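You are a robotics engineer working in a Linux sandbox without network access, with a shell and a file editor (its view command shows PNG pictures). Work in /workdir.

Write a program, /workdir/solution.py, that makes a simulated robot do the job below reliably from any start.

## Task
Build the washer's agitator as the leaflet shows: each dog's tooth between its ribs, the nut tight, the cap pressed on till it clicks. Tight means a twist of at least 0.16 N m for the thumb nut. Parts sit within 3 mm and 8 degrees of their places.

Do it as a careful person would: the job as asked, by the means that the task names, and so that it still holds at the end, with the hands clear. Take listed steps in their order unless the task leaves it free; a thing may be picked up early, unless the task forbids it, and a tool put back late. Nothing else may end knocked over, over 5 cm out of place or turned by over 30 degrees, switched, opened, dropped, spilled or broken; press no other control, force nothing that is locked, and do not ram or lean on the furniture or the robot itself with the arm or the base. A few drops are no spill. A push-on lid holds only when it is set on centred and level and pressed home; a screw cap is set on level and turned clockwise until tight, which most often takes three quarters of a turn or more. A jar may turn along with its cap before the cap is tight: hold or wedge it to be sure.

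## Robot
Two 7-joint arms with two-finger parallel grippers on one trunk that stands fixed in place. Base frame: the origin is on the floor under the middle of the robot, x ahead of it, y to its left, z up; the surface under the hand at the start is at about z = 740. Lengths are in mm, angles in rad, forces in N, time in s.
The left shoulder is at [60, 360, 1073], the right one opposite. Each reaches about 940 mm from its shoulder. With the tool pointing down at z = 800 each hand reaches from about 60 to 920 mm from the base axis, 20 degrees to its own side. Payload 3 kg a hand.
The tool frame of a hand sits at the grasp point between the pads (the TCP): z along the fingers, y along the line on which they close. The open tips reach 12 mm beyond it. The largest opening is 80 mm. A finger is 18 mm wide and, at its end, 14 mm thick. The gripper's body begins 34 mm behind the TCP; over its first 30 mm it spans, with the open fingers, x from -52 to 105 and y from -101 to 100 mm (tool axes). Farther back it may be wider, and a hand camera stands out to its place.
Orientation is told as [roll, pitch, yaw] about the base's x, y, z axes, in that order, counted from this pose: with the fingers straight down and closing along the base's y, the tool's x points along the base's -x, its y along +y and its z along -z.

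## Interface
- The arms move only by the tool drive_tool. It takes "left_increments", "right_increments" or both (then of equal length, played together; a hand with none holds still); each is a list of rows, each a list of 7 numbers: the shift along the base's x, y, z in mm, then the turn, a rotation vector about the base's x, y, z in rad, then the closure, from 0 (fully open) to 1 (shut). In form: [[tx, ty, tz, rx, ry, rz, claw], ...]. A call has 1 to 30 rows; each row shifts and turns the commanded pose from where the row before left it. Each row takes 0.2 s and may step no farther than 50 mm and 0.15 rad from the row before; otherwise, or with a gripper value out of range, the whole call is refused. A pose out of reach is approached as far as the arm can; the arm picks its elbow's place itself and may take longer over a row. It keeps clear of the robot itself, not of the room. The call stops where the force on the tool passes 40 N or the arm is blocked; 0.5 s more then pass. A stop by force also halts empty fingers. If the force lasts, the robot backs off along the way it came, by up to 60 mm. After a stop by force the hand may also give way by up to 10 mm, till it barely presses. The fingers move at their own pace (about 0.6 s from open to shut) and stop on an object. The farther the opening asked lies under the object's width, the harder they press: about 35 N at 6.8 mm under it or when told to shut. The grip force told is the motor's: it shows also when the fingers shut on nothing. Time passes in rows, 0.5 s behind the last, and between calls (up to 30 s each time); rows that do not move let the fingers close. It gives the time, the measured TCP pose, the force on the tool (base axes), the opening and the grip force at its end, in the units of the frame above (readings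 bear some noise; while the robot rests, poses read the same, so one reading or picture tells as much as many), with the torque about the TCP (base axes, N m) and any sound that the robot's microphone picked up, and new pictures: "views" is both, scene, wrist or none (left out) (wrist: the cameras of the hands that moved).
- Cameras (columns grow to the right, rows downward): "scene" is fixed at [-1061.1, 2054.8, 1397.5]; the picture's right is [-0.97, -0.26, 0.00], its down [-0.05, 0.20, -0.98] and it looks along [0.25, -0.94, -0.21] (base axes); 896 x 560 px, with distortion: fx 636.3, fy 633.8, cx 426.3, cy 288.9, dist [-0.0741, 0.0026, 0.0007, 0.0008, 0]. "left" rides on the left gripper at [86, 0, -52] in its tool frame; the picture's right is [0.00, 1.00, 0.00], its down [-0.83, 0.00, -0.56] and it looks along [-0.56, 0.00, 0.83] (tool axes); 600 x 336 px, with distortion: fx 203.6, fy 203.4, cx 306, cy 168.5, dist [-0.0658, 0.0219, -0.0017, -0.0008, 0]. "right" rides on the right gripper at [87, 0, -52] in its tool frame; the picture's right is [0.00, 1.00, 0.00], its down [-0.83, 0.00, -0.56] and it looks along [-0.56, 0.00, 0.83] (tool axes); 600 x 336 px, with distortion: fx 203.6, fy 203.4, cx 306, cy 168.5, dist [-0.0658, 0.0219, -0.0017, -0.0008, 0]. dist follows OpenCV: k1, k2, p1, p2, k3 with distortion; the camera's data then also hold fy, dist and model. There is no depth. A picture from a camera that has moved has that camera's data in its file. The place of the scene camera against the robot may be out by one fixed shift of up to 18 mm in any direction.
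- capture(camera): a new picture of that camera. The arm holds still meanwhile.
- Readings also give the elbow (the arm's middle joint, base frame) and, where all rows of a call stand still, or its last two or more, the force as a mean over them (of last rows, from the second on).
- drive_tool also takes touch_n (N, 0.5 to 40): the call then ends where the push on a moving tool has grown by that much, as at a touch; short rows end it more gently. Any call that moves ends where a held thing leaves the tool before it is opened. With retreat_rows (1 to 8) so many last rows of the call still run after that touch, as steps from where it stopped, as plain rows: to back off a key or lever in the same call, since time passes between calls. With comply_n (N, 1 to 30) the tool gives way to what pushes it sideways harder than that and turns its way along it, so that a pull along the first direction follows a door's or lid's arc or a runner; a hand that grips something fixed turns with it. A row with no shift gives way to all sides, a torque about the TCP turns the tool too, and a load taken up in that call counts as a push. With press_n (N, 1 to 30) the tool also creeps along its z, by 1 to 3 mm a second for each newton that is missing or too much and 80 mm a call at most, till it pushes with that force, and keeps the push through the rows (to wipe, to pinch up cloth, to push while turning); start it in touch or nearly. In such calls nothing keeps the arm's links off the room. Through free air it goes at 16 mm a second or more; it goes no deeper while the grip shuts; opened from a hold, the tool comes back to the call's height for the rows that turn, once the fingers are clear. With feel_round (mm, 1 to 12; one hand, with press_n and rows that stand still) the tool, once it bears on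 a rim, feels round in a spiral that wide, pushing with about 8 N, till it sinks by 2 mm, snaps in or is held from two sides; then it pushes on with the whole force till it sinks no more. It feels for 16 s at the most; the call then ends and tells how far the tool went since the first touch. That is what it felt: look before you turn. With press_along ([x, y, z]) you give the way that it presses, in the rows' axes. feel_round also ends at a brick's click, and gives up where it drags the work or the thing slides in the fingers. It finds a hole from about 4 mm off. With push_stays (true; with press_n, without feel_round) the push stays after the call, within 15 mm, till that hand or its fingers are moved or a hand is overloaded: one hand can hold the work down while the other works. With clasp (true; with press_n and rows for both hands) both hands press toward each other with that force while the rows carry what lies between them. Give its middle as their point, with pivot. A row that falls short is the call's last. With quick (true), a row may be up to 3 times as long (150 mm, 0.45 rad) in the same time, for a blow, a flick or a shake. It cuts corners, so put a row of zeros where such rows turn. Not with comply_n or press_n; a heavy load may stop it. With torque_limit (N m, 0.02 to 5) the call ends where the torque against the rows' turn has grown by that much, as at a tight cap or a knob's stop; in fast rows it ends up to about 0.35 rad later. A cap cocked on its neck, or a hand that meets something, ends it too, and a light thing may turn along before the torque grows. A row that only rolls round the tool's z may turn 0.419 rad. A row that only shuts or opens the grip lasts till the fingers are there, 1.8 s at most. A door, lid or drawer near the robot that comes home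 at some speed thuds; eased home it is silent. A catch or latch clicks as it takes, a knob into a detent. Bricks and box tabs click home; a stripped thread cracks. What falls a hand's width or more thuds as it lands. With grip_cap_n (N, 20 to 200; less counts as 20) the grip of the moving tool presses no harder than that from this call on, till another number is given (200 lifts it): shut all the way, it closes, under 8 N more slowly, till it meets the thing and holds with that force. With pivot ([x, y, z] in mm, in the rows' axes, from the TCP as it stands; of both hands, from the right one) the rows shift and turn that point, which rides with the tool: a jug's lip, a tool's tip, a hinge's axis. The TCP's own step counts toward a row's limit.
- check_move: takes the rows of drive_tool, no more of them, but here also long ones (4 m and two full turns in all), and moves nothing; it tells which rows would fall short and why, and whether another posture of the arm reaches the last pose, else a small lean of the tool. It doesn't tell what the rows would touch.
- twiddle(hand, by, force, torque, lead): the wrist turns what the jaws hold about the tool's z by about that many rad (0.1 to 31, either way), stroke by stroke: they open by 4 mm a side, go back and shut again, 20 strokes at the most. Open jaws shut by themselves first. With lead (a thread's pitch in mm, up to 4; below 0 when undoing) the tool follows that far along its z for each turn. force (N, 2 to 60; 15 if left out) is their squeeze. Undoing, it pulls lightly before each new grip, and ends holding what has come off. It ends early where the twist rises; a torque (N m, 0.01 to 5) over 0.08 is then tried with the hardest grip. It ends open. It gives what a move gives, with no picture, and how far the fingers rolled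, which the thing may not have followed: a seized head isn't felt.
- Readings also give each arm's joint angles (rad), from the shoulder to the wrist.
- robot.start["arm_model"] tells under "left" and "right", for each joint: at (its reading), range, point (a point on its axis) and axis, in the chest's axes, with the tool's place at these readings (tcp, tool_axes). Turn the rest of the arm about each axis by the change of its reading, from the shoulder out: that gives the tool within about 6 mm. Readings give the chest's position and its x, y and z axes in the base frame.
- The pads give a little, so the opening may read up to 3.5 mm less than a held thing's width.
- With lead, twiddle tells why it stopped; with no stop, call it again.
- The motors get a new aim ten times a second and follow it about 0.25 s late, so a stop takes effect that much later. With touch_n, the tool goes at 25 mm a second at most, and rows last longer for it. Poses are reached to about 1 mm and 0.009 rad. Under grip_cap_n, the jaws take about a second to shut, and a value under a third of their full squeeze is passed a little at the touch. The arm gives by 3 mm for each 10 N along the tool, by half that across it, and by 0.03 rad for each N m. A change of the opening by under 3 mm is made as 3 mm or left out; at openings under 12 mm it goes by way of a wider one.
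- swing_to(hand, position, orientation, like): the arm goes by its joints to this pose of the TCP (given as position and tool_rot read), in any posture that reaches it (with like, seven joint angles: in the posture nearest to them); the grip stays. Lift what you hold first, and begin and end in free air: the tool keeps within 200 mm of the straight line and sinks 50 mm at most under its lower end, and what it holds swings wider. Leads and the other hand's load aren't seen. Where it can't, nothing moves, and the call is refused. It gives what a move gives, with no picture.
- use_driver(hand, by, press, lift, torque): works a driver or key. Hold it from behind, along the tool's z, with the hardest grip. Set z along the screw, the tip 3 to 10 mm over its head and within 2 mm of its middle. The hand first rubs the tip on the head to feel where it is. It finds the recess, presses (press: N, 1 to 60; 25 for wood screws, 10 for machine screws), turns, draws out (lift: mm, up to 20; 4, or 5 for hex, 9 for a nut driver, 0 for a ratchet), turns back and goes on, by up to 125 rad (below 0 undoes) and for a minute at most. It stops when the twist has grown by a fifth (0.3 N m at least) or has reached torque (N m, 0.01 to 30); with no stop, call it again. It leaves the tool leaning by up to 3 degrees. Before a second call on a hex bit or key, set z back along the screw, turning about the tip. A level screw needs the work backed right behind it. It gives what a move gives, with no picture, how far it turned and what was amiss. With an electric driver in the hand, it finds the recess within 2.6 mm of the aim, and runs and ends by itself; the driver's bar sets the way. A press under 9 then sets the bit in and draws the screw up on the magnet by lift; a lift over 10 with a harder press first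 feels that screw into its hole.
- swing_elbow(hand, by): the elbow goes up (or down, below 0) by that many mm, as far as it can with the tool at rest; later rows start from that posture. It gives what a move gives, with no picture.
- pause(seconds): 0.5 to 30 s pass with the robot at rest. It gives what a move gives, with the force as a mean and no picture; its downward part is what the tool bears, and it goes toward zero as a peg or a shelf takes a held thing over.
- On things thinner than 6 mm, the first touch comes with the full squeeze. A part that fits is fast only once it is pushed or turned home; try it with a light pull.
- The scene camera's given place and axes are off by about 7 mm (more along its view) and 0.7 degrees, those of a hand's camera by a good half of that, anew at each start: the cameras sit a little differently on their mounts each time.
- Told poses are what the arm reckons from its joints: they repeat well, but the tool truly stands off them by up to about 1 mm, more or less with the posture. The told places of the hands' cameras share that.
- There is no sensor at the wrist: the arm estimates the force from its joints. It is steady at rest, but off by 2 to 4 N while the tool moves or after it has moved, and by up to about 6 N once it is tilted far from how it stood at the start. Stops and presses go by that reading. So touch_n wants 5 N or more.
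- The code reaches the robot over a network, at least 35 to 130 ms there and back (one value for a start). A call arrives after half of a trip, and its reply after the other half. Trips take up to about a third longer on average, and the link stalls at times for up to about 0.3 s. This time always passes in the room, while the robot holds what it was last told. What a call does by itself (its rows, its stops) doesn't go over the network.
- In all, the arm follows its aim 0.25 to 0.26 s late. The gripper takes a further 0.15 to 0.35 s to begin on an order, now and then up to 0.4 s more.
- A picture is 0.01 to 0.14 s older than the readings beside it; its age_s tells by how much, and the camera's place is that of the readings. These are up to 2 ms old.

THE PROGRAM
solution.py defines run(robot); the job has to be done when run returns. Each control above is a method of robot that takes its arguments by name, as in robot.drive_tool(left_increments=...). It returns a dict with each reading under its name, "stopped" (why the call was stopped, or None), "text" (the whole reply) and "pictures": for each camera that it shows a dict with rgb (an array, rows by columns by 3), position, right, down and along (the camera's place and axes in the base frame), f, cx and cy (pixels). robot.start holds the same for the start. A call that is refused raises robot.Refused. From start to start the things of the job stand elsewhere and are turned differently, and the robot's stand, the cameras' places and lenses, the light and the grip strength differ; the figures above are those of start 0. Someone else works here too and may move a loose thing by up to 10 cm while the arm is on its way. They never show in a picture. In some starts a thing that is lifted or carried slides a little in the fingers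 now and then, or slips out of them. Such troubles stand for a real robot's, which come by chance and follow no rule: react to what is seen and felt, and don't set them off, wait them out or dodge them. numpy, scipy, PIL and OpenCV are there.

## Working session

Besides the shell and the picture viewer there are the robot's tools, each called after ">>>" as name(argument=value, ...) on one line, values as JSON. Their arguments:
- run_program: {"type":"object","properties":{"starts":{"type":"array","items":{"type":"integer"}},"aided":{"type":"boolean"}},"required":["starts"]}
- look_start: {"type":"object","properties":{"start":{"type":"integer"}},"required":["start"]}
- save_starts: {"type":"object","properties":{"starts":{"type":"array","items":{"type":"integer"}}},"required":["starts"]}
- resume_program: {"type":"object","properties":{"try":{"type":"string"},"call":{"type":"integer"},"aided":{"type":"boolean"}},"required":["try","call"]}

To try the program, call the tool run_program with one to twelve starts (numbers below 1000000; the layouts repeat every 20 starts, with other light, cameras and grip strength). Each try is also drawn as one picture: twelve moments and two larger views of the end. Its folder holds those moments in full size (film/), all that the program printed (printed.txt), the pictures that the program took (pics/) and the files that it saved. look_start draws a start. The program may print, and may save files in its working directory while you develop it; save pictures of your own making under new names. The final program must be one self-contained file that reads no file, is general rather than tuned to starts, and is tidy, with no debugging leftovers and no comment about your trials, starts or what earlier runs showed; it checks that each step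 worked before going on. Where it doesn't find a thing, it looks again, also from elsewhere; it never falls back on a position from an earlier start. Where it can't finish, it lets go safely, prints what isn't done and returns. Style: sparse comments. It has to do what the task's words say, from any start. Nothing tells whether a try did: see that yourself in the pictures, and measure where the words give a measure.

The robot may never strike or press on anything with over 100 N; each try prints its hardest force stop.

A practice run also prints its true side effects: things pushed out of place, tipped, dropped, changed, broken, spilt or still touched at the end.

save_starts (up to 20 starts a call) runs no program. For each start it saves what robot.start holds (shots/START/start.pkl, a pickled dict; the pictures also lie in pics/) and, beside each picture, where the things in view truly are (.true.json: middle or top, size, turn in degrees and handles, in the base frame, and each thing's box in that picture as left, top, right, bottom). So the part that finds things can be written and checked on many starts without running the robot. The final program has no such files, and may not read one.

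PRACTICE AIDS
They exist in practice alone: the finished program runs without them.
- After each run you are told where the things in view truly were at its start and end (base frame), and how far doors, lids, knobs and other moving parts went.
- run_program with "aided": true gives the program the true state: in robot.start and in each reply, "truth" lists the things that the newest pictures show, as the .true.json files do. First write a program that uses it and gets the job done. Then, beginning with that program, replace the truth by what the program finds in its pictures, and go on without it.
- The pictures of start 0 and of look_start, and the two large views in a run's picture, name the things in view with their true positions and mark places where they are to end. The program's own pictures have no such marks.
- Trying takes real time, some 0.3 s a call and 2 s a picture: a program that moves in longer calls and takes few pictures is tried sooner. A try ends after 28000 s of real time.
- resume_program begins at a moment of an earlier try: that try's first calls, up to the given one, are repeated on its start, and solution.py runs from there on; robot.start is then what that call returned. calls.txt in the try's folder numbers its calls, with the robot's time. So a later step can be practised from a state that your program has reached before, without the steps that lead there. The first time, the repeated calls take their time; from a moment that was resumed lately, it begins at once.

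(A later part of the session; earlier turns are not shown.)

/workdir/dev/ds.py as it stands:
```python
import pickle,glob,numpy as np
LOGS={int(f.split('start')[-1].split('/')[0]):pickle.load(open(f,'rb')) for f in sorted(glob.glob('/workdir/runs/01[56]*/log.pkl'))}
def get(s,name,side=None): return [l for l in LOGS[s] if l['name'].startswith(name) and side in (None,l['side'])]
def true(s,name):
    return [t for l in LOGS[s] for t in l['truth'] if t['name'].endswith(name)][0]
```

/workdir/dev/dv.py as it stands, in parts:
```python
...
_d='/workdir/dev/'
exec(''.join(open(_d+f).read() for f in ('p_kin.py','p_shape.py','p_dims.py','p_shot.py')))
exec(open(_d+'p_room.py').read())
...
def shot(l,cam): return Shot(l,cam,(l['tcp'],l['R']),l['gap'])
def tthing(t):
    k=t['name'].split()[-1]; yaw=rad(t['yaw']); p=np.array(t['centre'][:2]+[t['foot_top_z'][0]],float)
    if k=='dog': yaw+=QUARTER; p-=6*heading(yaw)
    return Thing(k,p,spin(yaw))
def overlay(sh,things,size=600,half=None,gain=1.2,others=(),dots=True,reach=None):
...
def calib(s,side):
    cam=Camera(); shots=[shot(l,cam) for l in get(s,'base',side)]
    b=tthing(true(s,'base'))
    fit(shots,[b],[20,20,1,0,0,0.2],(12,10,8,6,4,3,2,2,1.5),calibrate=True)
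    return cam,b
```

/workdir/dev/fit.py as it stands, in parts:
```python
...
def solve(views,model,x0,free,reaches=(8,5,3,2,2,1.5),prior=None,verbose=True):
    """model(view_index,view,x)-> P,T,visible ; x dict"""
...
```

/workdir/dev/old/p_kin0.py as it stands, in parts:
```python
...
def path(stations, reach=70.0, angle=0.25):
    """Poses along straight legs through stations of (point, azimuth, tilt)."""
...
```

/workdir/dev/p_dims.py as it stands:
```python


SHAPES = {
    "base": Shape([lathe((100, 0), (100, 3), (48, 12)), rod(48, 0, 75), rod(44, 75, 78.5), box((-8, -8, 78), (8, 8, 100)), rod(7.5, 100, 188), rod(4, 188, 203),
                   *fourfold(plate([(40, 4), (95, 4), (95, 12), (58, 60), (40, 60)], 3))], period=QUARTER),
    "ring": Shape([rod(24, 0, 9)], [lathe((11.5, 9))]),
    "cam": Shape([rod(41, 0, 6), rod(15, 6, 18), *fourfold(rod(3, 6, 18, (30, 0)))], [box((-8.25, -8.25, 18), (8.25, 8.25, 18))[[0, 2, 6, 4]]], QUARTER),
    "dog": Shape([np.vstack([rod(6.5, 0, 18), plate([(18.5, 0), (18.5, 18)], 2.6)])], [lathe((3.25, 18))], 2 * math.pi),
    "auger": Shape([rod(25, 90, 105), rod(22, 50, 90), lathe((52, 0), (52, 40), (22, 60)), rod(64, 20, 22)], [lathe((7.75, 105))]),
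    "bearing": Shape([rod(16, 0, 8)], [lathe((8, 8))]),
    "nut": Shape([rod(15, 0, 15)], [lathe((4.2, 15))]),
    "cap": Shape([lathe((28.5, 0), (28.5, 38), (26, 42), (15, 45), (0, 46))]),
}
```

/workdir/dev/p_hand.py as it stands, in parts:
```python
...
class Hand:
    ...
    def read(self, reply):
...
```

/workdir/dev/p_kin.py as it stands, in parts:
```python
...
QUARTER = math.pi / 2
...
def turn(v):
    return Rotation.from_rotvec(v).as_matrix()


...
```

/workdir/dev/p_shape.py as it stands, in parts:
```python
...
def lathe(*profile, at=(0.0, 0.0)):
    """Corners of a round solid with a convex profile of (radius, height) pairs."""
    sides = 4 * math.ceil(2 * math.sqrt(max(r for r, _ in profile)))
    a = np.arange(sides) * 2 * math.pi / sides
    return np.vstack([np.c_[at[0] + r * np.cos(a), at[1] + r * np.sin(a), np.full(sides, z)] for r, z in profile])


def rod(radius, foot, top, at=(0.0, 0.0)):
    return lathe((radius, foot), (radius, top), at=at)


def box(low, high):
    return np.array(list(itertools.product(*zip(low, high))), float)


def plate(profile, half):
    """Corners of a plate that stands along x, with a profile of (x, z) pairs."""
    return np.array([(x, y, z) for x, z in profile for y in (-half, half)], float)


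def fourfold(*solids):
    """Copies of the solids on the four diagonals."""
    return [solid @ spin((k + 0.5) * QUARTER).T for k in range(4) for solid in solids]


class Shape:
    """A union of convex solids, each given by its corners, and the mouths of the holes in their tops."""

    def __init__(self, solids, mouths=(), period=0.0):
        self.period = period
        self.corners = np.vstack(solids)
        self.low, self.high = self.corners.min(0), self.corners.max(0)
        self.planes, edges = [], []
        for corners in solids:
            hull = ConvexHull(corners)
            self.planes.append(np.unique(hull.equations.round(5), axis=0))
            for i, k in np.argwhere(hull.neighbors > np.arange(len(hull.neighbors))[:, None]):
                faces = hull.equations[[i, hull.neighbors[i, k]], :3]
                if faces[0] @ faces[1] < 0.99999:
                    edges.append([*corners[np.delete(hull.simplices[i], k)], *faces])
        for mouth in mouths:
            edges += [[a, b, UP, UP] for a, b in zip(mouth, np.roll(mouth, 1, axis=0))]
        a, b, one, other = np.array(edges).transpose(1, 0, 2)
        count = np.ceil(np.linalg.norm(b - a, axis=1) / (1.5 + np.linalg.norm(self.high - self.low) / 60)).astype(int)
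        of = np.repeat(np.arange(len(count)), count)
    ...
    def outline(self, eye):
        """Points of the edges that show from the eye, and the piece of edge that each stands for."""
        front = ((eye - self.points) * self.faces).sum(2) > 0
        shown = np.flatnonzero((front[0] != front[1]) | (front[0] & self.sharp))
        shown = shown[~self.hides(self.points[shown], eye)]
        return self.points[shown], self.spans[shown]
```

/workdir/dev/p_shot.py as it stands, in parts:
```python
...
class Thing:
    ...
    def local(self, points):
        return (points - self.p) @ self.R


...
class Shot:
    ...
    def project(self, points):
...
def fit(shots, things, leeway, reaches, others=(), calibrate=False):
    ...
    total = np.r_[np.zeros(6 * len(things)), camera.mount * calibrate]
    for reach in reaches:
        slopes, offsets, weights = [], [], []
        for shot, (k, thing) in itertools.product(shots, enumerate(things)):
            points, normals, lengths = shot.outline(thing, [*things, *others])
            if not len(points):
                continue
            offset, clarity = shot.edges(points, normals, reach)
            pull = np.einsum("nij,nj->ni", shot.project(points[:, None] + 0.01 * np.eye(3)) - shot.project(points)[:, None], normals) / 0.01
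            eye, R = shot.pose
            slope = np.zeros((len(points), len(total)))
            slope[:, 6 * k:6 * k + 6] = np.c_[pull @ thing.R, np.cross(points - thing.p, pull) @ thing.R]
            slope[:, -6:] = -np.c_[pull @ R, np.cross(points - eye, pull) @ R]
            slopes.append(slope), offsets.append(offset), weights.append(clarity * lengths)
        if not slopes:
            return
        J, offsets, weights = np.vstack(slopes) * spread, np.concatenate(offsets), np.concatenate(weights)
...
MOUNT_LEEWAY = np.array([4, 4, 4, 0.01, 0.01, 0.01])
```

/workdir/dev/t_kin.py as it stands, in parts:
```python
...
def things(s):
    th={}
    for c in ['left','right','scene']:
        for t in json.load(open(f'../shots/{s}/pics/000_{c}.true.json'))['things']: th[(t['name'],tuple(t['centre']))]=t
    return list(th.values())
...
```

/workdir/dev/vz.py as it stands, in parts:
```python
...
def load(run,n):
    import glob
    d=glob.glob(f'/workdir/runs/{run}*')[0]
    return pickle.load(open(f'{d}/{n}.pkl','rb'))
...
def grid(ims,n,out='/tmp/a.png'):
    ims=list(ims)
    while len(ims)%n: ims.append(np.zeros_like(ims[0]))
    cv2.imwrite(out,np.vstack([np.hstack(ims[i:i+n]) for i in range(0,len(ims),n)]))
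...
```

View /tmp/a.png

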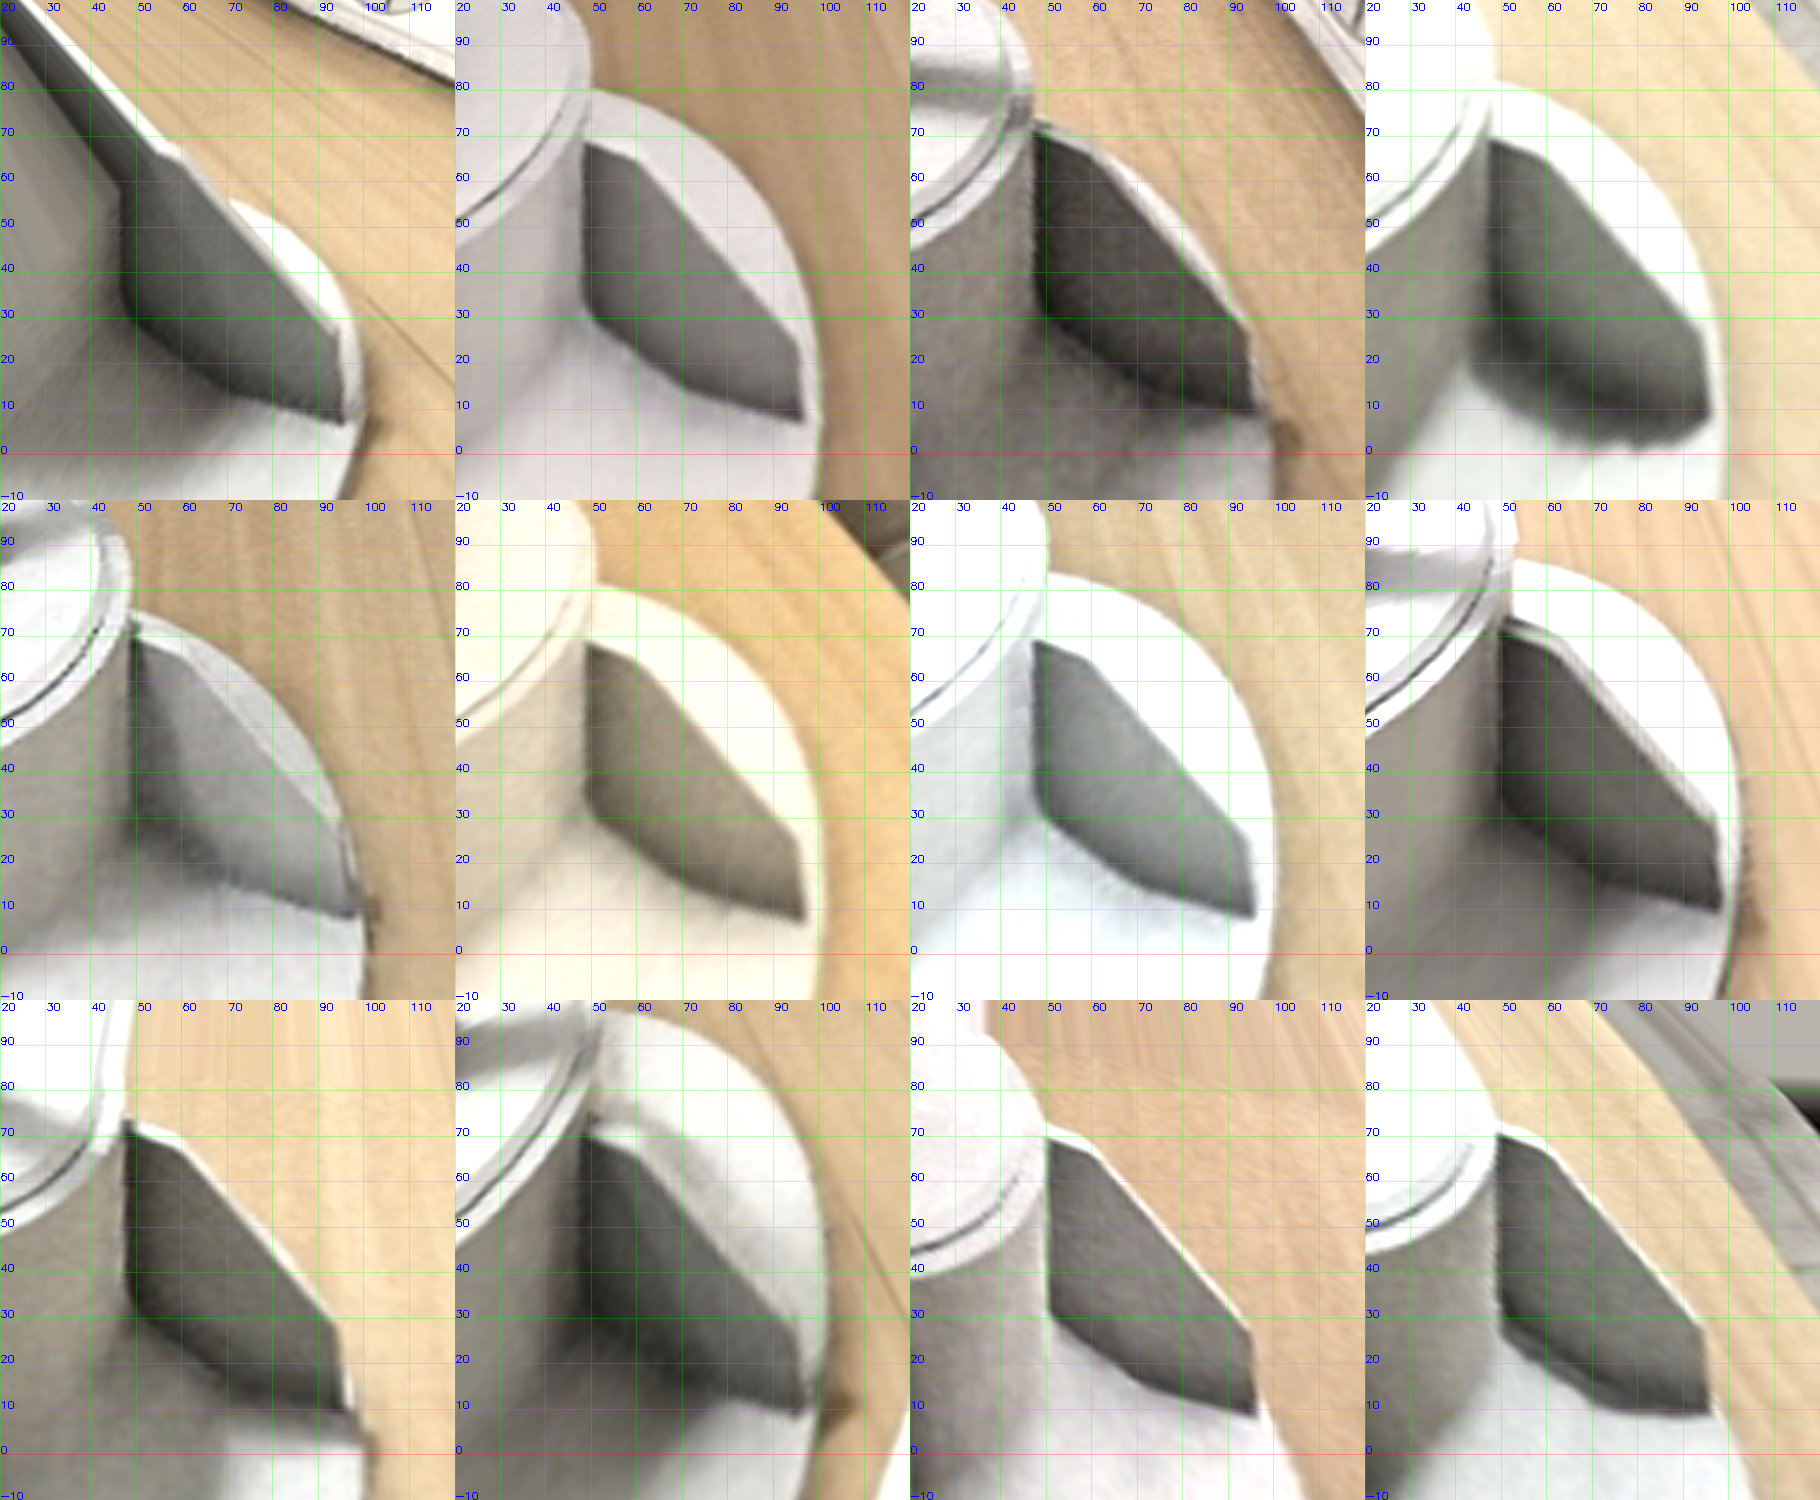

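```bash
cd /workdir/dev; python3 - <<'EOF'
s=open('p_shape.py').read()
s=s.replace('''    """A union of convex solids, each given by its corners, and the mouths of the holes in their tops."""

    def __init__(self, solids, mouths=(), period=0.0):
        self.period = period
        self.corners = np.vstack(solids)
        self.low, self.high = self.corners.min(0), self.corners.max(0)
        self.planes, edges = [], []
        for corners in solids:
            hull = ConvexHull(corners)
            self.planes.append(np.unique(hull.equations.round(5), axis=0))
''','''    """A union of convex solids, each given by its corners. Plain ones show no edges; mouths are rims of holes."""

    def __init__(self, solids, plain=(), mouths=(), period=0.0):
        self.period = period
        self.corners = np.vstack([*solids, *plain])
        self.low, self.high = self.corners.min(0), self.corners.max(0)
        self.planes = [np.unique(ConvexHull(corners).equations.round(5), axis=0) for corners in [*solids, *plain]]
        edges = []
        for corners in solids:
            hull = ConvexHull(corners)
''')
open('p_shape.py','w').write(s)
EOF
cat > dims.py <<'EOF'
# parametric shapes (development only)
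def square(h,z): return box((-h,-h,z),(h,h,z))[[0,2,6,4]]
DEF={
'base':(dict(sk_r=100,sk_h=5,hub_r=48,hub_h=75,deck_r=42,deck_h=78.5,sq=8,sq_h=100,sh_r=7.5,sh_h=188,st_r=4,st_h=203,f_t=3,f1=70,f2r=59,f2=66,f3r=94,f3=26,f4r=96),
 lambda sk_r,sk_h,hub_r,hub_h,deck_r,deck_h,sq,sq_h,sh_r,sh_h,st_r,st_h,f_t,f1,f2r,f2,f3r,f3,f4r: Shape(
  [lathe((sk_r,0),(sk_r,sk_h),(72,15)),rod(hub_r,20,hub_h),rod(deck_r,70,deck_h),box((-sq,-sq,70),(sq,sq,sq_h)),rod(sh_r,90,sh_h),rod(st_r,180,st_h),
   *fourfold(plate([(40,4),(f4r,4),(f3r,f3),(f2r,f2),(47,f1),(40,f1)],f_t))],[lathe((72,15),(50,31))],period=QUARTER)),
'ring':(dict(r=24,h=9,b=11.5),lambda r,h,b: Shape([rod(r,0,h)],mouths=[lathe((b,h))])),
'cam':(dict(r=41,h=6,hub=15,hub_h=18,pin=3,pin_h=18,pin_at=30,sq=8.25,rx1=24,rx2=36,ry0=11,ry1=16,rw=1.5,rh=12),
 lambda r,h,hub,hub_h,pin,pin_h,pin_at,sq,rx1,rx2,ry0,ry1,rw,rh: Shape([rod(r,0,h),rod(hub,3,hub_h),
  *fourfold(rod(pin,3,pin_h,(pin_at,0)),box((rx1-rw,ry0,3),(rx1+rw,ry1,rh)),box((rx2-rw,ry0,3),(rx2+rw,ry1,rh)))],mouths=[square(sq,hub_h)],period=QUARTER)),
'dog':(dict(r=6.5,h=18,b=3.25,w0=6.0,w1=2.5,tip=18.5),lambda r,h,b,w0,w1,tip: Shape([rod(r,0,h),np.vstack([plate([(0,0),(0,h)],w0),plate([(tip,0),(tip,h)],w1)])],mouths=[lathe((b,h))],period=2*math.pi)),
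'auger':(dict(top=25,h=105,b=7.75,bead=27,bead_h=96,neck=22,neck_h=62,r=50,r_h=42),
 lambda top,h,b,bead,bead_h,neck,neck_h,r,r_h: Shape([rod(top,bead_h,h),rod(bead,bead_h-2,bead_h+1),rod(neck,50,bead_h),lathe((r,0),(r,r_h),(neck,neck_h))],[rod(64,12,30)],mouths=[lathe((b,h))])),
'bearing':(dict(r=16,h=8,b=8),lambda r,h,b: Shape([rod(r,0,h)],mouths=[lathe((b,h))])),
'nut':(dict(r=15,h=15,b=4.2),lambda r,h,b: Shape([rod(r,0,h)],mouths=[lathe((b,h))])),
'cap':(dict(r0=28.5,r=28.5,h=38,r2=26,h2=42),lambda r0,r,h,r2,h2: Shape([lathe((r0,0),(r,h),(r2,h2),(13,45.2),(0,46))])),
'tray':(dict(a=125,b=155,c=15,h=12),lambda a,b,c,h: Shape([np.vstack([rod(c,0,h,(i*(a-c),j*(b-c))) for i in(-1,1) for j in(-1,1)])],period=math.pi)),
}
import json,os
PAR={k:dict(v[0]) for k,v in DEF.items()}
if os.path.exists(_d+'par.json'):
    for k,v in json.load(open(_d+'par.json')).items(): PAR[k].update({a:b for a,b in v.items() if a in PAR[k]})
SHAPES={k:DEF[k][1](**PAR[k]) for k in DEF}
EOF
sed -i "s/'p_dims.py'/'dims.py'/" dv.py
cat > ba.py <<'EOF'
from dv import *
from scipy.spatial import cKDTree
import copy
class World:
    def __init__(w,s,side):
        w.s,w.side=s,side; w.cam,b=calib(s,side)
        w.shots=[]; w.things={'base':b}
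        for l in LOGS[s]:
            if l['side']!=side: continue
            sh=shot(l,w.cam); sh.name=l['name']; sh.keys=[]
            for t in l['truth']:
                k=t['name'].split()[-1]
                if k not in SHAPES: continue
                key='base' if k=='base' else (k,*t['centre'][:2])
                if key not in w.things: w.things[key]=tthing(t)
                sh.keys.append(key)
            w.shots.append(sh)
        w.p0={k:(t.p.copy(),t.R.copy()) for k,t in w.things.items()}
def measure(sh,thing,others,reach):
    P,N,L=sh.outline(thing,others)
    if len(P)<5: return None
    off,cl=sh.edges(P,N,reach)
    pull=np.einsum("nij,nj->ni",sh.project(P[:,None]+0.01*np.eye(3))-sh.project(P)[:,None],N)/0.01
    return P,N,L,off,cl,pull
def adjust(W,free,reach,use=lambda sh,t:True,ext=(0.4,0.001),kinds=None):
    names=[(k,a) for k in free for a in free[k]]; n=len(names)
    pert={(k,a):DEF[k][1](**dict(PAR[k],**{a:PAR[k][a]+0.05})) for k,a in names}
    S=np.zeros((n,n)); g=np.zeros(n); back=[]; stats={}
    for w in W:
        keys=list(w.things); m=6+6*len(keys)+6*len(w.shots); H=np.zeros((n+m,n+m)); b=np.zeros(n+m)
        sp=np.r_[MOUNT_LEEWAY*2,np.concatenate([[20,20,0.3,1e-5,1e-5,0.2 if w.things[k].shape.period else 1e-5] for k in keys]),np.tile(np.repeat(ext,3),len(w.shots))]
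        cur=np.r_[w.cam.mount,np.concatenate([[0,0,w.things[k].p[2]-w.p0[k][0][2],0,0,0] for k in keys]),np.concatenate([sh.extra for sh in w.shots])]
        H[n:,n:]+=np.diag(1/sp**2); b[n:]-=cur/sp**2
        for i,sh in enumerate(w.shots):
            others=[w.things[k] for k in sh.keys if k[0]!='tray']
            eye,R=sh.pose
            for key in sh.keys:
                t=w.things[key]
                if kinds and t.kind not in kinds or not use(sh,t): continue
                d=t.p-eye
                if np.linalg.norm(d)>(420 if t.kind!='tray' else 700): continue
                r=measure(sh,t,others,reach)
                if r is None: continue
                P,N,L,off,cl,pull=r
                cols=[];J=[]
                loc=t.local(P)
                for j,(k,a) in enumerate(names):
                    if k!=t.kind: continue
                    q=pert[k,a]; d2,ix=cKDTree(q.points).query(loc); tt=q.spans[ix]/np.linalg.norm(q.spans[ix],axis=1,keepdims=True)
                    D=q.points[ix]-loc; D-=tt*(D*tt).sum(1,keepdims=True); D[np.linalg.norm(D,axis=1)>0.12]=0
                    cols.append(j); J.append(((D@t.R.T)*pull).sum(1)[:,None]/0.05)
                Jc=-np.c_[pull@R,np.cross(P-eye,pull)@R]
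                J+=[Jc,np.c_[pull@t.R,np.cross(P-t.p,pull)@t.R],Jc]
                o=n+6+6*keys.index(key); o2=n+6+6*len(keys)+6*i
                cols+=[*range(n,n+6),*range(o,o+6),*range(o2,o2+6)]
                J=np.hstack(J); sc=max(0.35,reach/4); wt=cl*L/(1+(off/sc)**2)**2/(2*0.35)**2*(0.3 if t.kind=='tray' else 1)
                H[np.ix_(cols,cols)]+=J.T@(J*wt[:,None]); b[cols]+=J.T@(wt*off)
                st=stats.setdefault(t.kind,[0,0,0]); st[0]+=L.sum(); st[1]+=(L*cl*(abs(off)<1)).sum(); st[2]+=(L*cl*(abs(off)<0.3)).sum()
        A=np.linalg.solve(H[n:,n:],np.c_[H[n:,:n],b[n:]])
        S+=H[:n,:n]-H[:n,n:]@A[:,:n]; g+=b[:n]-H[:n,n:]@A[:,n]; back.append(A)
    x=np.linalg.solve(S+np.eye(n)*1.0,g)*1.3 if n else np.zeros(0)
    for (k,a),d in zip(names,x): PAR[k][a]=round(float(PAR[k][a]+d),3)
    for k in free: SHAPES[k]=DEF[k][1](**PAR[k])
    for w,A in zip(W,back):
        y=(A[:,n]*1.3-A[:,:n]@x).reshape(-1,6); w.cam.mount=w.cam.mount+y[0]
        for t,mv in zip(w.things.values(),y[1:]): t.p=t.p+t.R@mv[:3]; t.R=t.R@turn(mv[3:]); t.shape=SHAPES[t.kind]
        for sh,mv in zip(w.shots,y[1+len(w.things):]): sh.extra=sh.extra+mv
    print(reach,{k:(round(v[1]/v[0],3),round(v[2]/v[0],3)) for k,v in stats.items()},flush=True)
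def save(W):
    json.dump(PAR,open(_d+'par.json','w'))
    pickle.dump({(w.s,w.side):(w.cam.mount,{k:(t.p,t.R) for k,t in w.things.items()},[sh.extra for sh in w.shots]) for w in W},open(_d+'W.pkl','wb'))
def worlds(which=None):
    W=[World(s,side) for s in (which or LOGS) for side in('left','right')]
    if os.path.exists(_d+'W.pkl'):
        D=pickle.load(open(_d+'W.pkl','rb'))
        for w in W:
            m,T,E=D[w.s,w.side]; w.cam.mount=m
            for k,t in w.things.items():
                if k in T: t.p,t.R=T[k]
            for sh,e in zip(w.shots,E): sh.extra=e
    return W
EOF
cat > t3.py <<'EOF'
from ba import *
W=worlds()
kinds=['base','ring','cam','dog','bearing','nut','cap','tray']
for r in (5,4,3): adjust(W,{},r,kinds=kinds)
free={'base':[a for a in PAR['base'] if a not in('sk_r','st_h')],'ring':['b'],'cam':[a for a in PAR['cam'] if a not in('r',)],'dog':['b','w0','w1','tip','r'],'bearing':['b','r'],'nut':['r','b'],'cap':list(PAR['cap']),'tray':list(PAR['tray'])}
for r in (3,3,2,2,2,1.5): adjust(W,free,r,kinds=kinds)
for k in PAR: print(k,PAR[k])
for w in W: print(w.s,w.side,w.cam.mount*[1,1,1,57.3,57.3,57.3],np.std([sh.extra for sh in w.shots],0)*[1,1,1,57.3,57.3,57.3])
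save(W)
EOF
time python3 t3.py
```

```text
Traceback (most recent call last):
  File "/workdir/dev/t3.py", line 2, in <module>
    W=worlds()
  File "/workdir/dev/ba.py", line 74, in worlds
    if os.path.exists(_d+'W.pkl'):
                      ^^
NameError: name '_d' is not defined. Did you mean: 'id'?

real	0m6.967s
user	0m6.156s
sys	0m1.001s
```

```bash
cd /workdir/dev; sed -i 's/\b_d\b/DEV/g' dv.py ba.py dims.py; export OMP_NUM_THREADS=1 OPENBLAS_NUM_THREADS=1; time python3 t3.py
```

```text
5 {'tray': (np.float64(0.555), np.float64(0.181)), 'base': (np.float64(0.653), np.float64(0.431)), 'bearing': (np.float64(0.574), np.float64(0.181)), 'ring': (np.float64(0.517), np.float64(0.159)), 'cam': (np.float64(0.415), np.float64(0.129)), 'dog': (np.float64(0.454), np.float64(0.144)), 'nut': (np.float64(0.489), np.float64(0.17)), 'cap': (np.float64(0.495), np.float64(0.171))}
4 {'tray': (np.float64(0.762), np.float64(0.382)), 'base': (np.float64(0.734), np.float64(0.482)), 'bearing': (np.float64(0.812), np.float64(0.41)), 'ring': (np.float64(0.79), np.float64(0.377)), 'cam': (np.float64(0.595), np.float64(0.243)), 'dog': (np.float64(0.693), np.float64(0.313)), 'nut': (np.float64(0.692), np.float64(0.265)), 'cap': (np.float64(0.7), np.float64(0.333))}
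3 {'tray': (np.float64(0.835), np.float64(0.452)), 'base': (np.float64(0.789), np.float64(0.504)), 'bearing': (np.float64(0.856), np.float64(0.479)), 'ring': (np.float64(0.831), np.float64(0.435)), 'cam': (np.float64(0.69), np.float64(0.347)), 'dog': (np.float64(0.78), np.float64(0.401)), 'nut': (np.float64(0.735), np.float64(0.3)), 'cap': (np.float64(0.756), np.float64(0.398))}
3 {'tray': (np.float64(0.849), np.float64(0.481)), 'base': (np.float64(0.788), np.float64(0.513)), 'bearing': (np.float64(0.858), np.float64(0.498)), 'ring': (np.float64(0.836), np.float64(0.451)), 'cam': (np.float64(0.72), np.float64(0.447)), 'dog': (np.float64(0.795), np.float64(0.431)), 'nut': (np.float64(0.74), np.float64(0.316)), 'cap': (np.float64(0.787), np.float64(0.424))}
3 {'tray': (np.float64(0.888), np.float64(0.612)), 'base': (np.float64(0.801), np.float64(0.6)), 'bearing': (np.float64(0.86), np.float64(0.523)), 'ring': (np.float64(0.844), np.float64(0.473)), 'cam': (np.float64(0.79), np.float64(0.596)), 'dog': (np.float64(0.816), np.float64(0.478)), 'nut': (np.float64(0.822), np.float64(0.422)), 'cap': (np.float64(0.831), np.float64(0.543))}
2 {'tray': (np.float64(0.93), np.float64(0.668)), 'base': (np.float64(0.831), np.float64(0.638)), 'bearing': (np.float64(0.879), np.float64(0.54)), 'ring': (np.float64(0.87), np.float64(0.483)), 'cam': (np.float64(0.825), np.float64(0.64)), 'dog': (np.float64(0.826), np.float64(0.49)), 'nut': (np.float64(0.878), np.float64(0.451)), 'cap': (np.float64(0.861), np.float64(0.584))}
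2 {'tray': (np.float64(0.935), np.float64(0.679)), 'base': (np.float64(0.826), np.float64(0.648)), 'bearing': (np.float64(0.871), np.float64(0.551)), 'ring': (np.float64(0.87), np.float64(0.489)), 'cam': (np.float64(0.832), np.float64(0.649)), 'dog': (np.float64(0.824), np.float64(0.494)), 'nut': (np.float64(0.881), np.float64(0.454)), 'cap': (np.float64(0.868), np.float64(0.599))}
2 {'tray': (np.float64(0.934), np.float64(0.684)), 'base': (np.float64(0.822), np.float64(0.66)), 'bearing': (np.float64(0.867), np.float64(0.554)), 'ring': (np.float64(0.869), np.float64(0.492)), 'cam': (np.float64(0.84), np.float64(0.654)), 'dog': (np.float64(0.824), np.float64(0.498)), 'nut': (np.float64(0.885), np.float64(0.461)), 'cap': (np.float64(0.874), np.float64(0.611))}
1.5 {'tray': (np.float64(0.939), np.float64(0.692)), 'base': (np.float64(0.83), np.float64(0.67)), 'bearing': (np.float64(0.867), np.float64(0.556)), 'ring': (np.float64(0.88), np.float64(0.492)), 'cam': (np.float64(0.852), np.float64(0.658)), 'dog': (np.float64(0.824), np.float64(0.501)), 'nut': (np.float64(0.894), np.float64(0.473)), 'cap': (np.float64(0.878), np.float64(0.63))}
base {'sk_r': 100, 'sk_h': 3.72, 'hub_r': 47.819, 'hub_h': 75.262, 'deck_r': 41.168, 'deck_h': 75.269, 'sq': 8.028, 'sq_h': 100.269, 'sh_r': 7.433, 'sh_h': 187.516, 'st_r': 3.558, 'st_h': 203, 'f_t': 2.36, 'f1': 68.797, 'f2r': 59.991, 'f2': 63.759, 'f3r': 95.127, 'f3': 23.907, 'f4r': 96.98}
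ring {'r': 24, 'h': 9, 'b': 11.853}
cam {'r': 41, 'h': 5.86, 'hub': 15.057, 'hub_h': 17.783, 'pin': 2.992, 'pin_h': 16.623, 'pin_at': 29.937, 'sq': 8.308, 'rx1': 24.103, 'rx2': 36.114, 'ry0': 11.117, 'ry1': 16.311, 'rw': 0.926, 'rh': 9.949}
dog {'r': 6.571, 'h': 18, 'b': 3.332, 'w0': 6.288, 'w1': 2.274, 'tip': 18.027}
auger {'top': 25, 'h': 105, 'b': 7.75, 'bead': 27, 'bead_h': 96, 'neck': 22, 'neck_h': 62, 'r': 50, 'r_h': 42}
bearing {'r': 15.866, 'h': 8, 'b': 8.282}
nut {'r': 15.306, 'h': 15, 'b': 4.317}
cap {'r0': 28.603, 'r': 28.629, 'h': 38.523, 'r2': 27.065, 'h2': 40.502}
tray {'a': 124.822, 'b': 154.734, 'c': 14.148, 'h': 9.585}
0 left [-3.563 -0.25   0.337  0.352 -0.252 -0.162] [0.222 0.239 0.373 0.029 0.04  0.024]
0 right [-0.625  5.131  2.658 -0.077 -0.235 -0.242] [0.226 0.284 0.385 0.027 0.028 0.036]
16 left [-0.189  1.114 -0.059  0.246  0.117  0.052] [0.303 0.283 0.455 0.034 0.054 0.03 ]
16 right [-4.337  1.49  -7.034 -0.394  0.3    0.252] [0.243 0.415 0.44  0.046 0.067 0.026]
10 left [ 4.511 -0.812  1.361 -0.089 -0.195  0.056] [0.271 0.216 0.317 0.042 0.052 0.023]
10 right [-3.778 -2.699 -0.632  0.124  0.193 -0.193] [0.28  0.272 0.394 0.038 0.036 0.026]
13 left [ 1.717  2.083  0.146  0.007 -0.314 -0.022] [0.264 0.224 0.495 0.05  0.05  0.026]
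13 right [-2.59   1.091 -2.656  0.261 -0.099 -0.085] [0.21  0.308 0.419 0.028 0.041 0.031]
3 left [-0.134 -1.6   13.264 -0.458 -0.021 -0.082] [0.357 0.242 0.416 0.042 0.053 0.022]
3 right [3.56  5.072 1.635 0.186 0.197 0.154] [0.23  0.234 0.556 0.049 0.076 0.051]
6 left [-2.317 -4.817 -6.858 -0.335  0.511 -0.577] [0.253 0.225 0.4   0.025 0.034 0.013]
6 right [-0.727  2.661  2.467  0.196  0.048  0.04 ] [0.255 0.324 0.474 0.024 0.033 0.025]
8 left [ 0.916  2.608 -9.184  0.12   0.148 -0.354] [0.294 0.282 0.503 0.037 0.032 0.049]
8 right [ 1.301 -0.478  0.98  -0.102  0.59   0.121] [0.259 0.328 0.618 0.058 0.042 0.045]
real	0m59.705s
user	0m58.754s
sys	0m0.936s
```

```bash
cd /workdir/dev; export OMP_NUM_THREADS=1 OPENBLAS_NUM_THREADS=1; cat > t4.py <<'EOF'
from ba import *
W=worlds([13,6])
ims=[]
for w in W:
    if w.side!='right': continue
    for sh in w.shots:
        if sh.name in('auger','tray','tray2','cap','base4','nut'):
            for k in sh.keys:
                if k[0]=='auger': ims.append(overlay(sh,[w.things[k]],450,half=None,gain=1.0))
grid(ims[:12],4)
EOF
python3 t4.py
```

```text
(no output)
```

View /tmp/a.png

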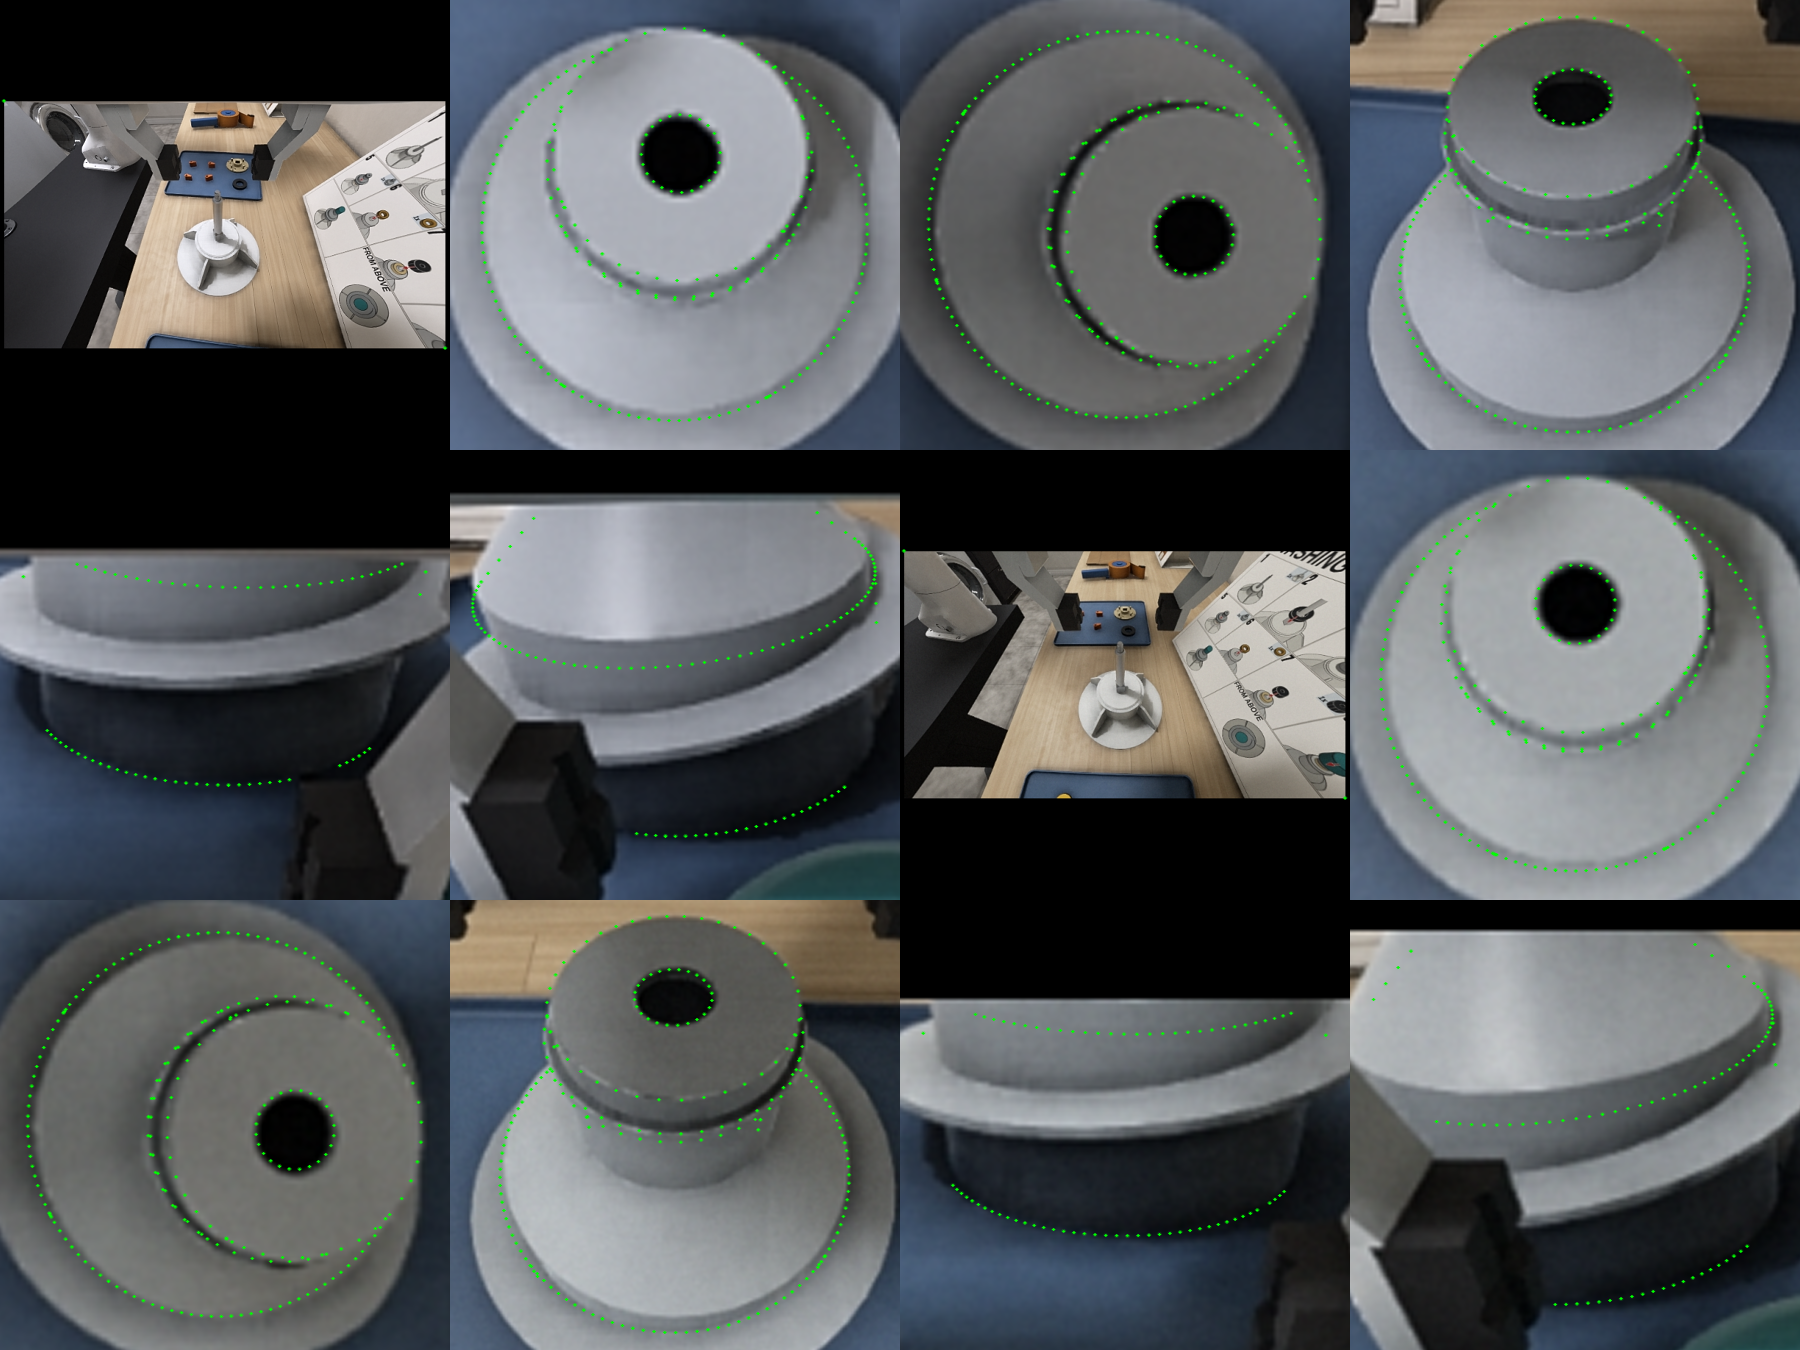

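```bash
cd /workdir/dev; export OMP_NUM_THREADS=1 OPENBLAS_NUM_THREADS=1; python3 - <<'EOF'
import json
p=json.load(open('par.json')); p['auger'].update(r=48,r_h=48,neck=23,neck_h=68,bead=27.5,bead_h=97); json.dump(p,open('par.json','w'))
s=open('dims.py').read()
s=s.replace("rod(bead,bead_h-2,bead_h+1),rod(neck,50,bead_h),lathe((r,0),(r,r_h),(neck,neck_h))],[rod(64,12,30)]","lathe((25,bead_h-2.5),(bead,bead_h),(25,bead_h+2.5)),rod(neck,50,bead_h),lathe((r,0),(r,r_h),(neck,neck_h))],[rod(62,12,36)]")
open('dims.py','w').write(s)
EOF
sed -i 's/round(v\[1\]\/v\[0\],3),round(v\[2\]\/v\[0\],3)/round(float(v[1]\/v[0]),3),round(float(v[2]\/v[0]),3)/' ba.py
cat > t3.py <<'EOF'
from ba import *
W=worlds()
free={'base':[a for a in PAR['base'] if a not in('sk_r','st_h')],'ring':['b','h','r'],'cam':[a for a in PAR['cam'] if a not in('r',)],'dog':['b','w0','w1','tip','r','h'],'bearing':['b','r','h'],'nut':['r','b','h'],'cap':list(PAR['cap']),'tray':list(PAR['tray']),'auger':[a for a in PAR['auger'] if a!='h']}
for r in (4,3,3,2,2,2,1.5,1.5): adjust(W,free,r)
for k in PAR: print(k,PAR[k])
save(W)
ims=[]
for w in W[6:8]+W[10:12]:
    for sh in w.shots:
        for k in sh.keys:
            if k[0]==sh.name and np.linalg.norm(w.things[k].p[:2]-sh.tool[0][:2])<12 and (k[0]!='dog' or sh is w.shots[-1]) : ims.append(overlay(sh,[w.things[k]],450,gain=1.3,reach=1.5))
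        if sh.name=='base3' and w.side=='left': ims.append(overlay(sh,[w.things['base']],450,half=50,gain=1.0))
grid(ims[:16],4)
EOF
time python3 t3.py
```

```text
4 {'tray': (0.869, 0.645), 'base': (0.752, 0.624), 'bearing': (0.821, 0.54), 'ring': (0.827, 0.47), 'cam': (0.801, 0.636), 'dog': (0.796, 0.487), 'auger': (0.587, 0.196), 'nut': (0.844, 0.454), 'cap': (0.853, 0.624)}
3 {'tray': (0.918, 0.688), 'base': (0.79, 0.642), 'bearing': (0.863, 0.589), 'ring': (0.896, 0.567), 'cam': (0.854, 0.664), 'dog': (0.823, 0.54), 'auger': (0.784, 0.507), 'nut': (0.885, 0.494), 'cap': (0.878, 0.641)}
3 {'tray': (0.92, 0.691), 'base': (0.79, 0.647), 'bearing': (0.875, 0.596), 'ring': (0.896, 0.578), 'cam': (0.862, 0.688), 'dog': (0.824, 0.542), 'auger': (0.787, 0.572), 'nut': (0.887, 0.5), 'cap': (0.878, 0.642)}
2 {'tray': (0.946, 0.713), 'base': (0.824, 0.669), 'bearing': (0.901, 0.608), 'ring': (0.919, 0.585), 'cam': (0.888, 0.713), 'dog': (0.83, 0.544), 'auger': (0.816, 0.599), 'nut': (0.91, 0.515), 'cap': (0.886, 0.646)}
2 {'tray': (0.943, 0.711), 'base': (0.824, 0.67), 'bearing': (0.895, 0.618), 'ring': (0.918, 0.591), 'dog': (0.828, 0.548), 'cam': (0.887, 0.718), 'auger': (0.813, 0.603), 'nut': (0.91, 0.518), 'cap': (0.886, 0.652)}
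2 {'tray': (0.941, 0.71), 'base': (0.824, 0.67), 'bearing': (0.891, 0.623), 'ring': (0.916, 0.593), 'cam': (0.887, 0.718), 'dog': (0.828, 0.549), 'auger': (0.812, 0.604), 'nut': (0.909, 0.52), 'cap': (0.886, 0.656)}
1.5 {'tray': (0.943, 0.712), 'base': (0.832, 0.673), 'bearing': (0.887, 0.627), 'ring': (0.929, 0.596), 'cam': (0.892, 0.72), 'dog': (0.829, 0.553), 'auger': (0.821, 0.61), 'nut': (0.918, 0.517), 'cap': (0.888, 0.667)}
1.5 {'tray': (0.942, 0.702), 'base': (0.833, 0.672), 'bearing': (0.881, 0.638), 'ring': (0.927, 0.595), 'dog': (0.828, 0.551), 'cam': (0.893, 0.722), 'auger': (0.821, 0.607), 'nut': (0.92, 0.522), 'cap': (0.887, 0.671)}
base {'sk_r': 100, 'sk_h': 3.65, 'hub_r': 47.812, 'hub_h': 75.164, 'deck_r': 41.018, 'deck_h': 75.192, 'sq': 8.025, 'sq_h': 100.172, 'sh_r': 7.444, 'sh_h': 187.312, 'st_r': 3.251, 'st_h': 203, 'f_t': 2.358, 'f1': 68.662, 'f2r': 60.014, 'f2': 63.634, 'f3r': 95.085, 'f3': 23.888, 'f4r': 97.001}
ring {'r': 23.985, 'h': 7.973, 'b': 11.887}
cam {'r': 41, 'h': 5.859, 'hub': 15.058, 'hub_h': 17.779, 'pin': 2.995, 'pin_h': 16.616, 'pin_at': 29.941, 'sq': 8.309, 'rx1': 24.161, 'rx2': 35.772, 'ry0': 11.089, 'ry1': 16.41, 'rw': 0.89, 'rh': 9.09}
dog {'r': 6.608, 'h': 17.214, 'b': 3.347, 'w0': 6.387, 'w1': 2.306, 'tip': 18.059}
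auger {'top': 25.114, 'h': 105, 'b': 7.821, 'bead': 27.013, 'bead_h': 97.67, 'neck': 22.922, 'neck_h': 70.787, 'r': 48.12, 'r_h': 47.846}
bearing {'r': 15.974, 'h': 7.089, 'b': 8.213}
nut {'r': 15.475, 'h': 14.172, 'b': 4.272}
cap {'r0': 28.621, 'r': 28.671, 'h': 38.026, 'r2': 27.408, 'h2': 40.131}
tray {'a': 124.78, 'b': 154.719, 'c': 14.175, 'h': 9.55}
real	1m6.853s
user	1m5.863s
sys	0m0.:00s
```

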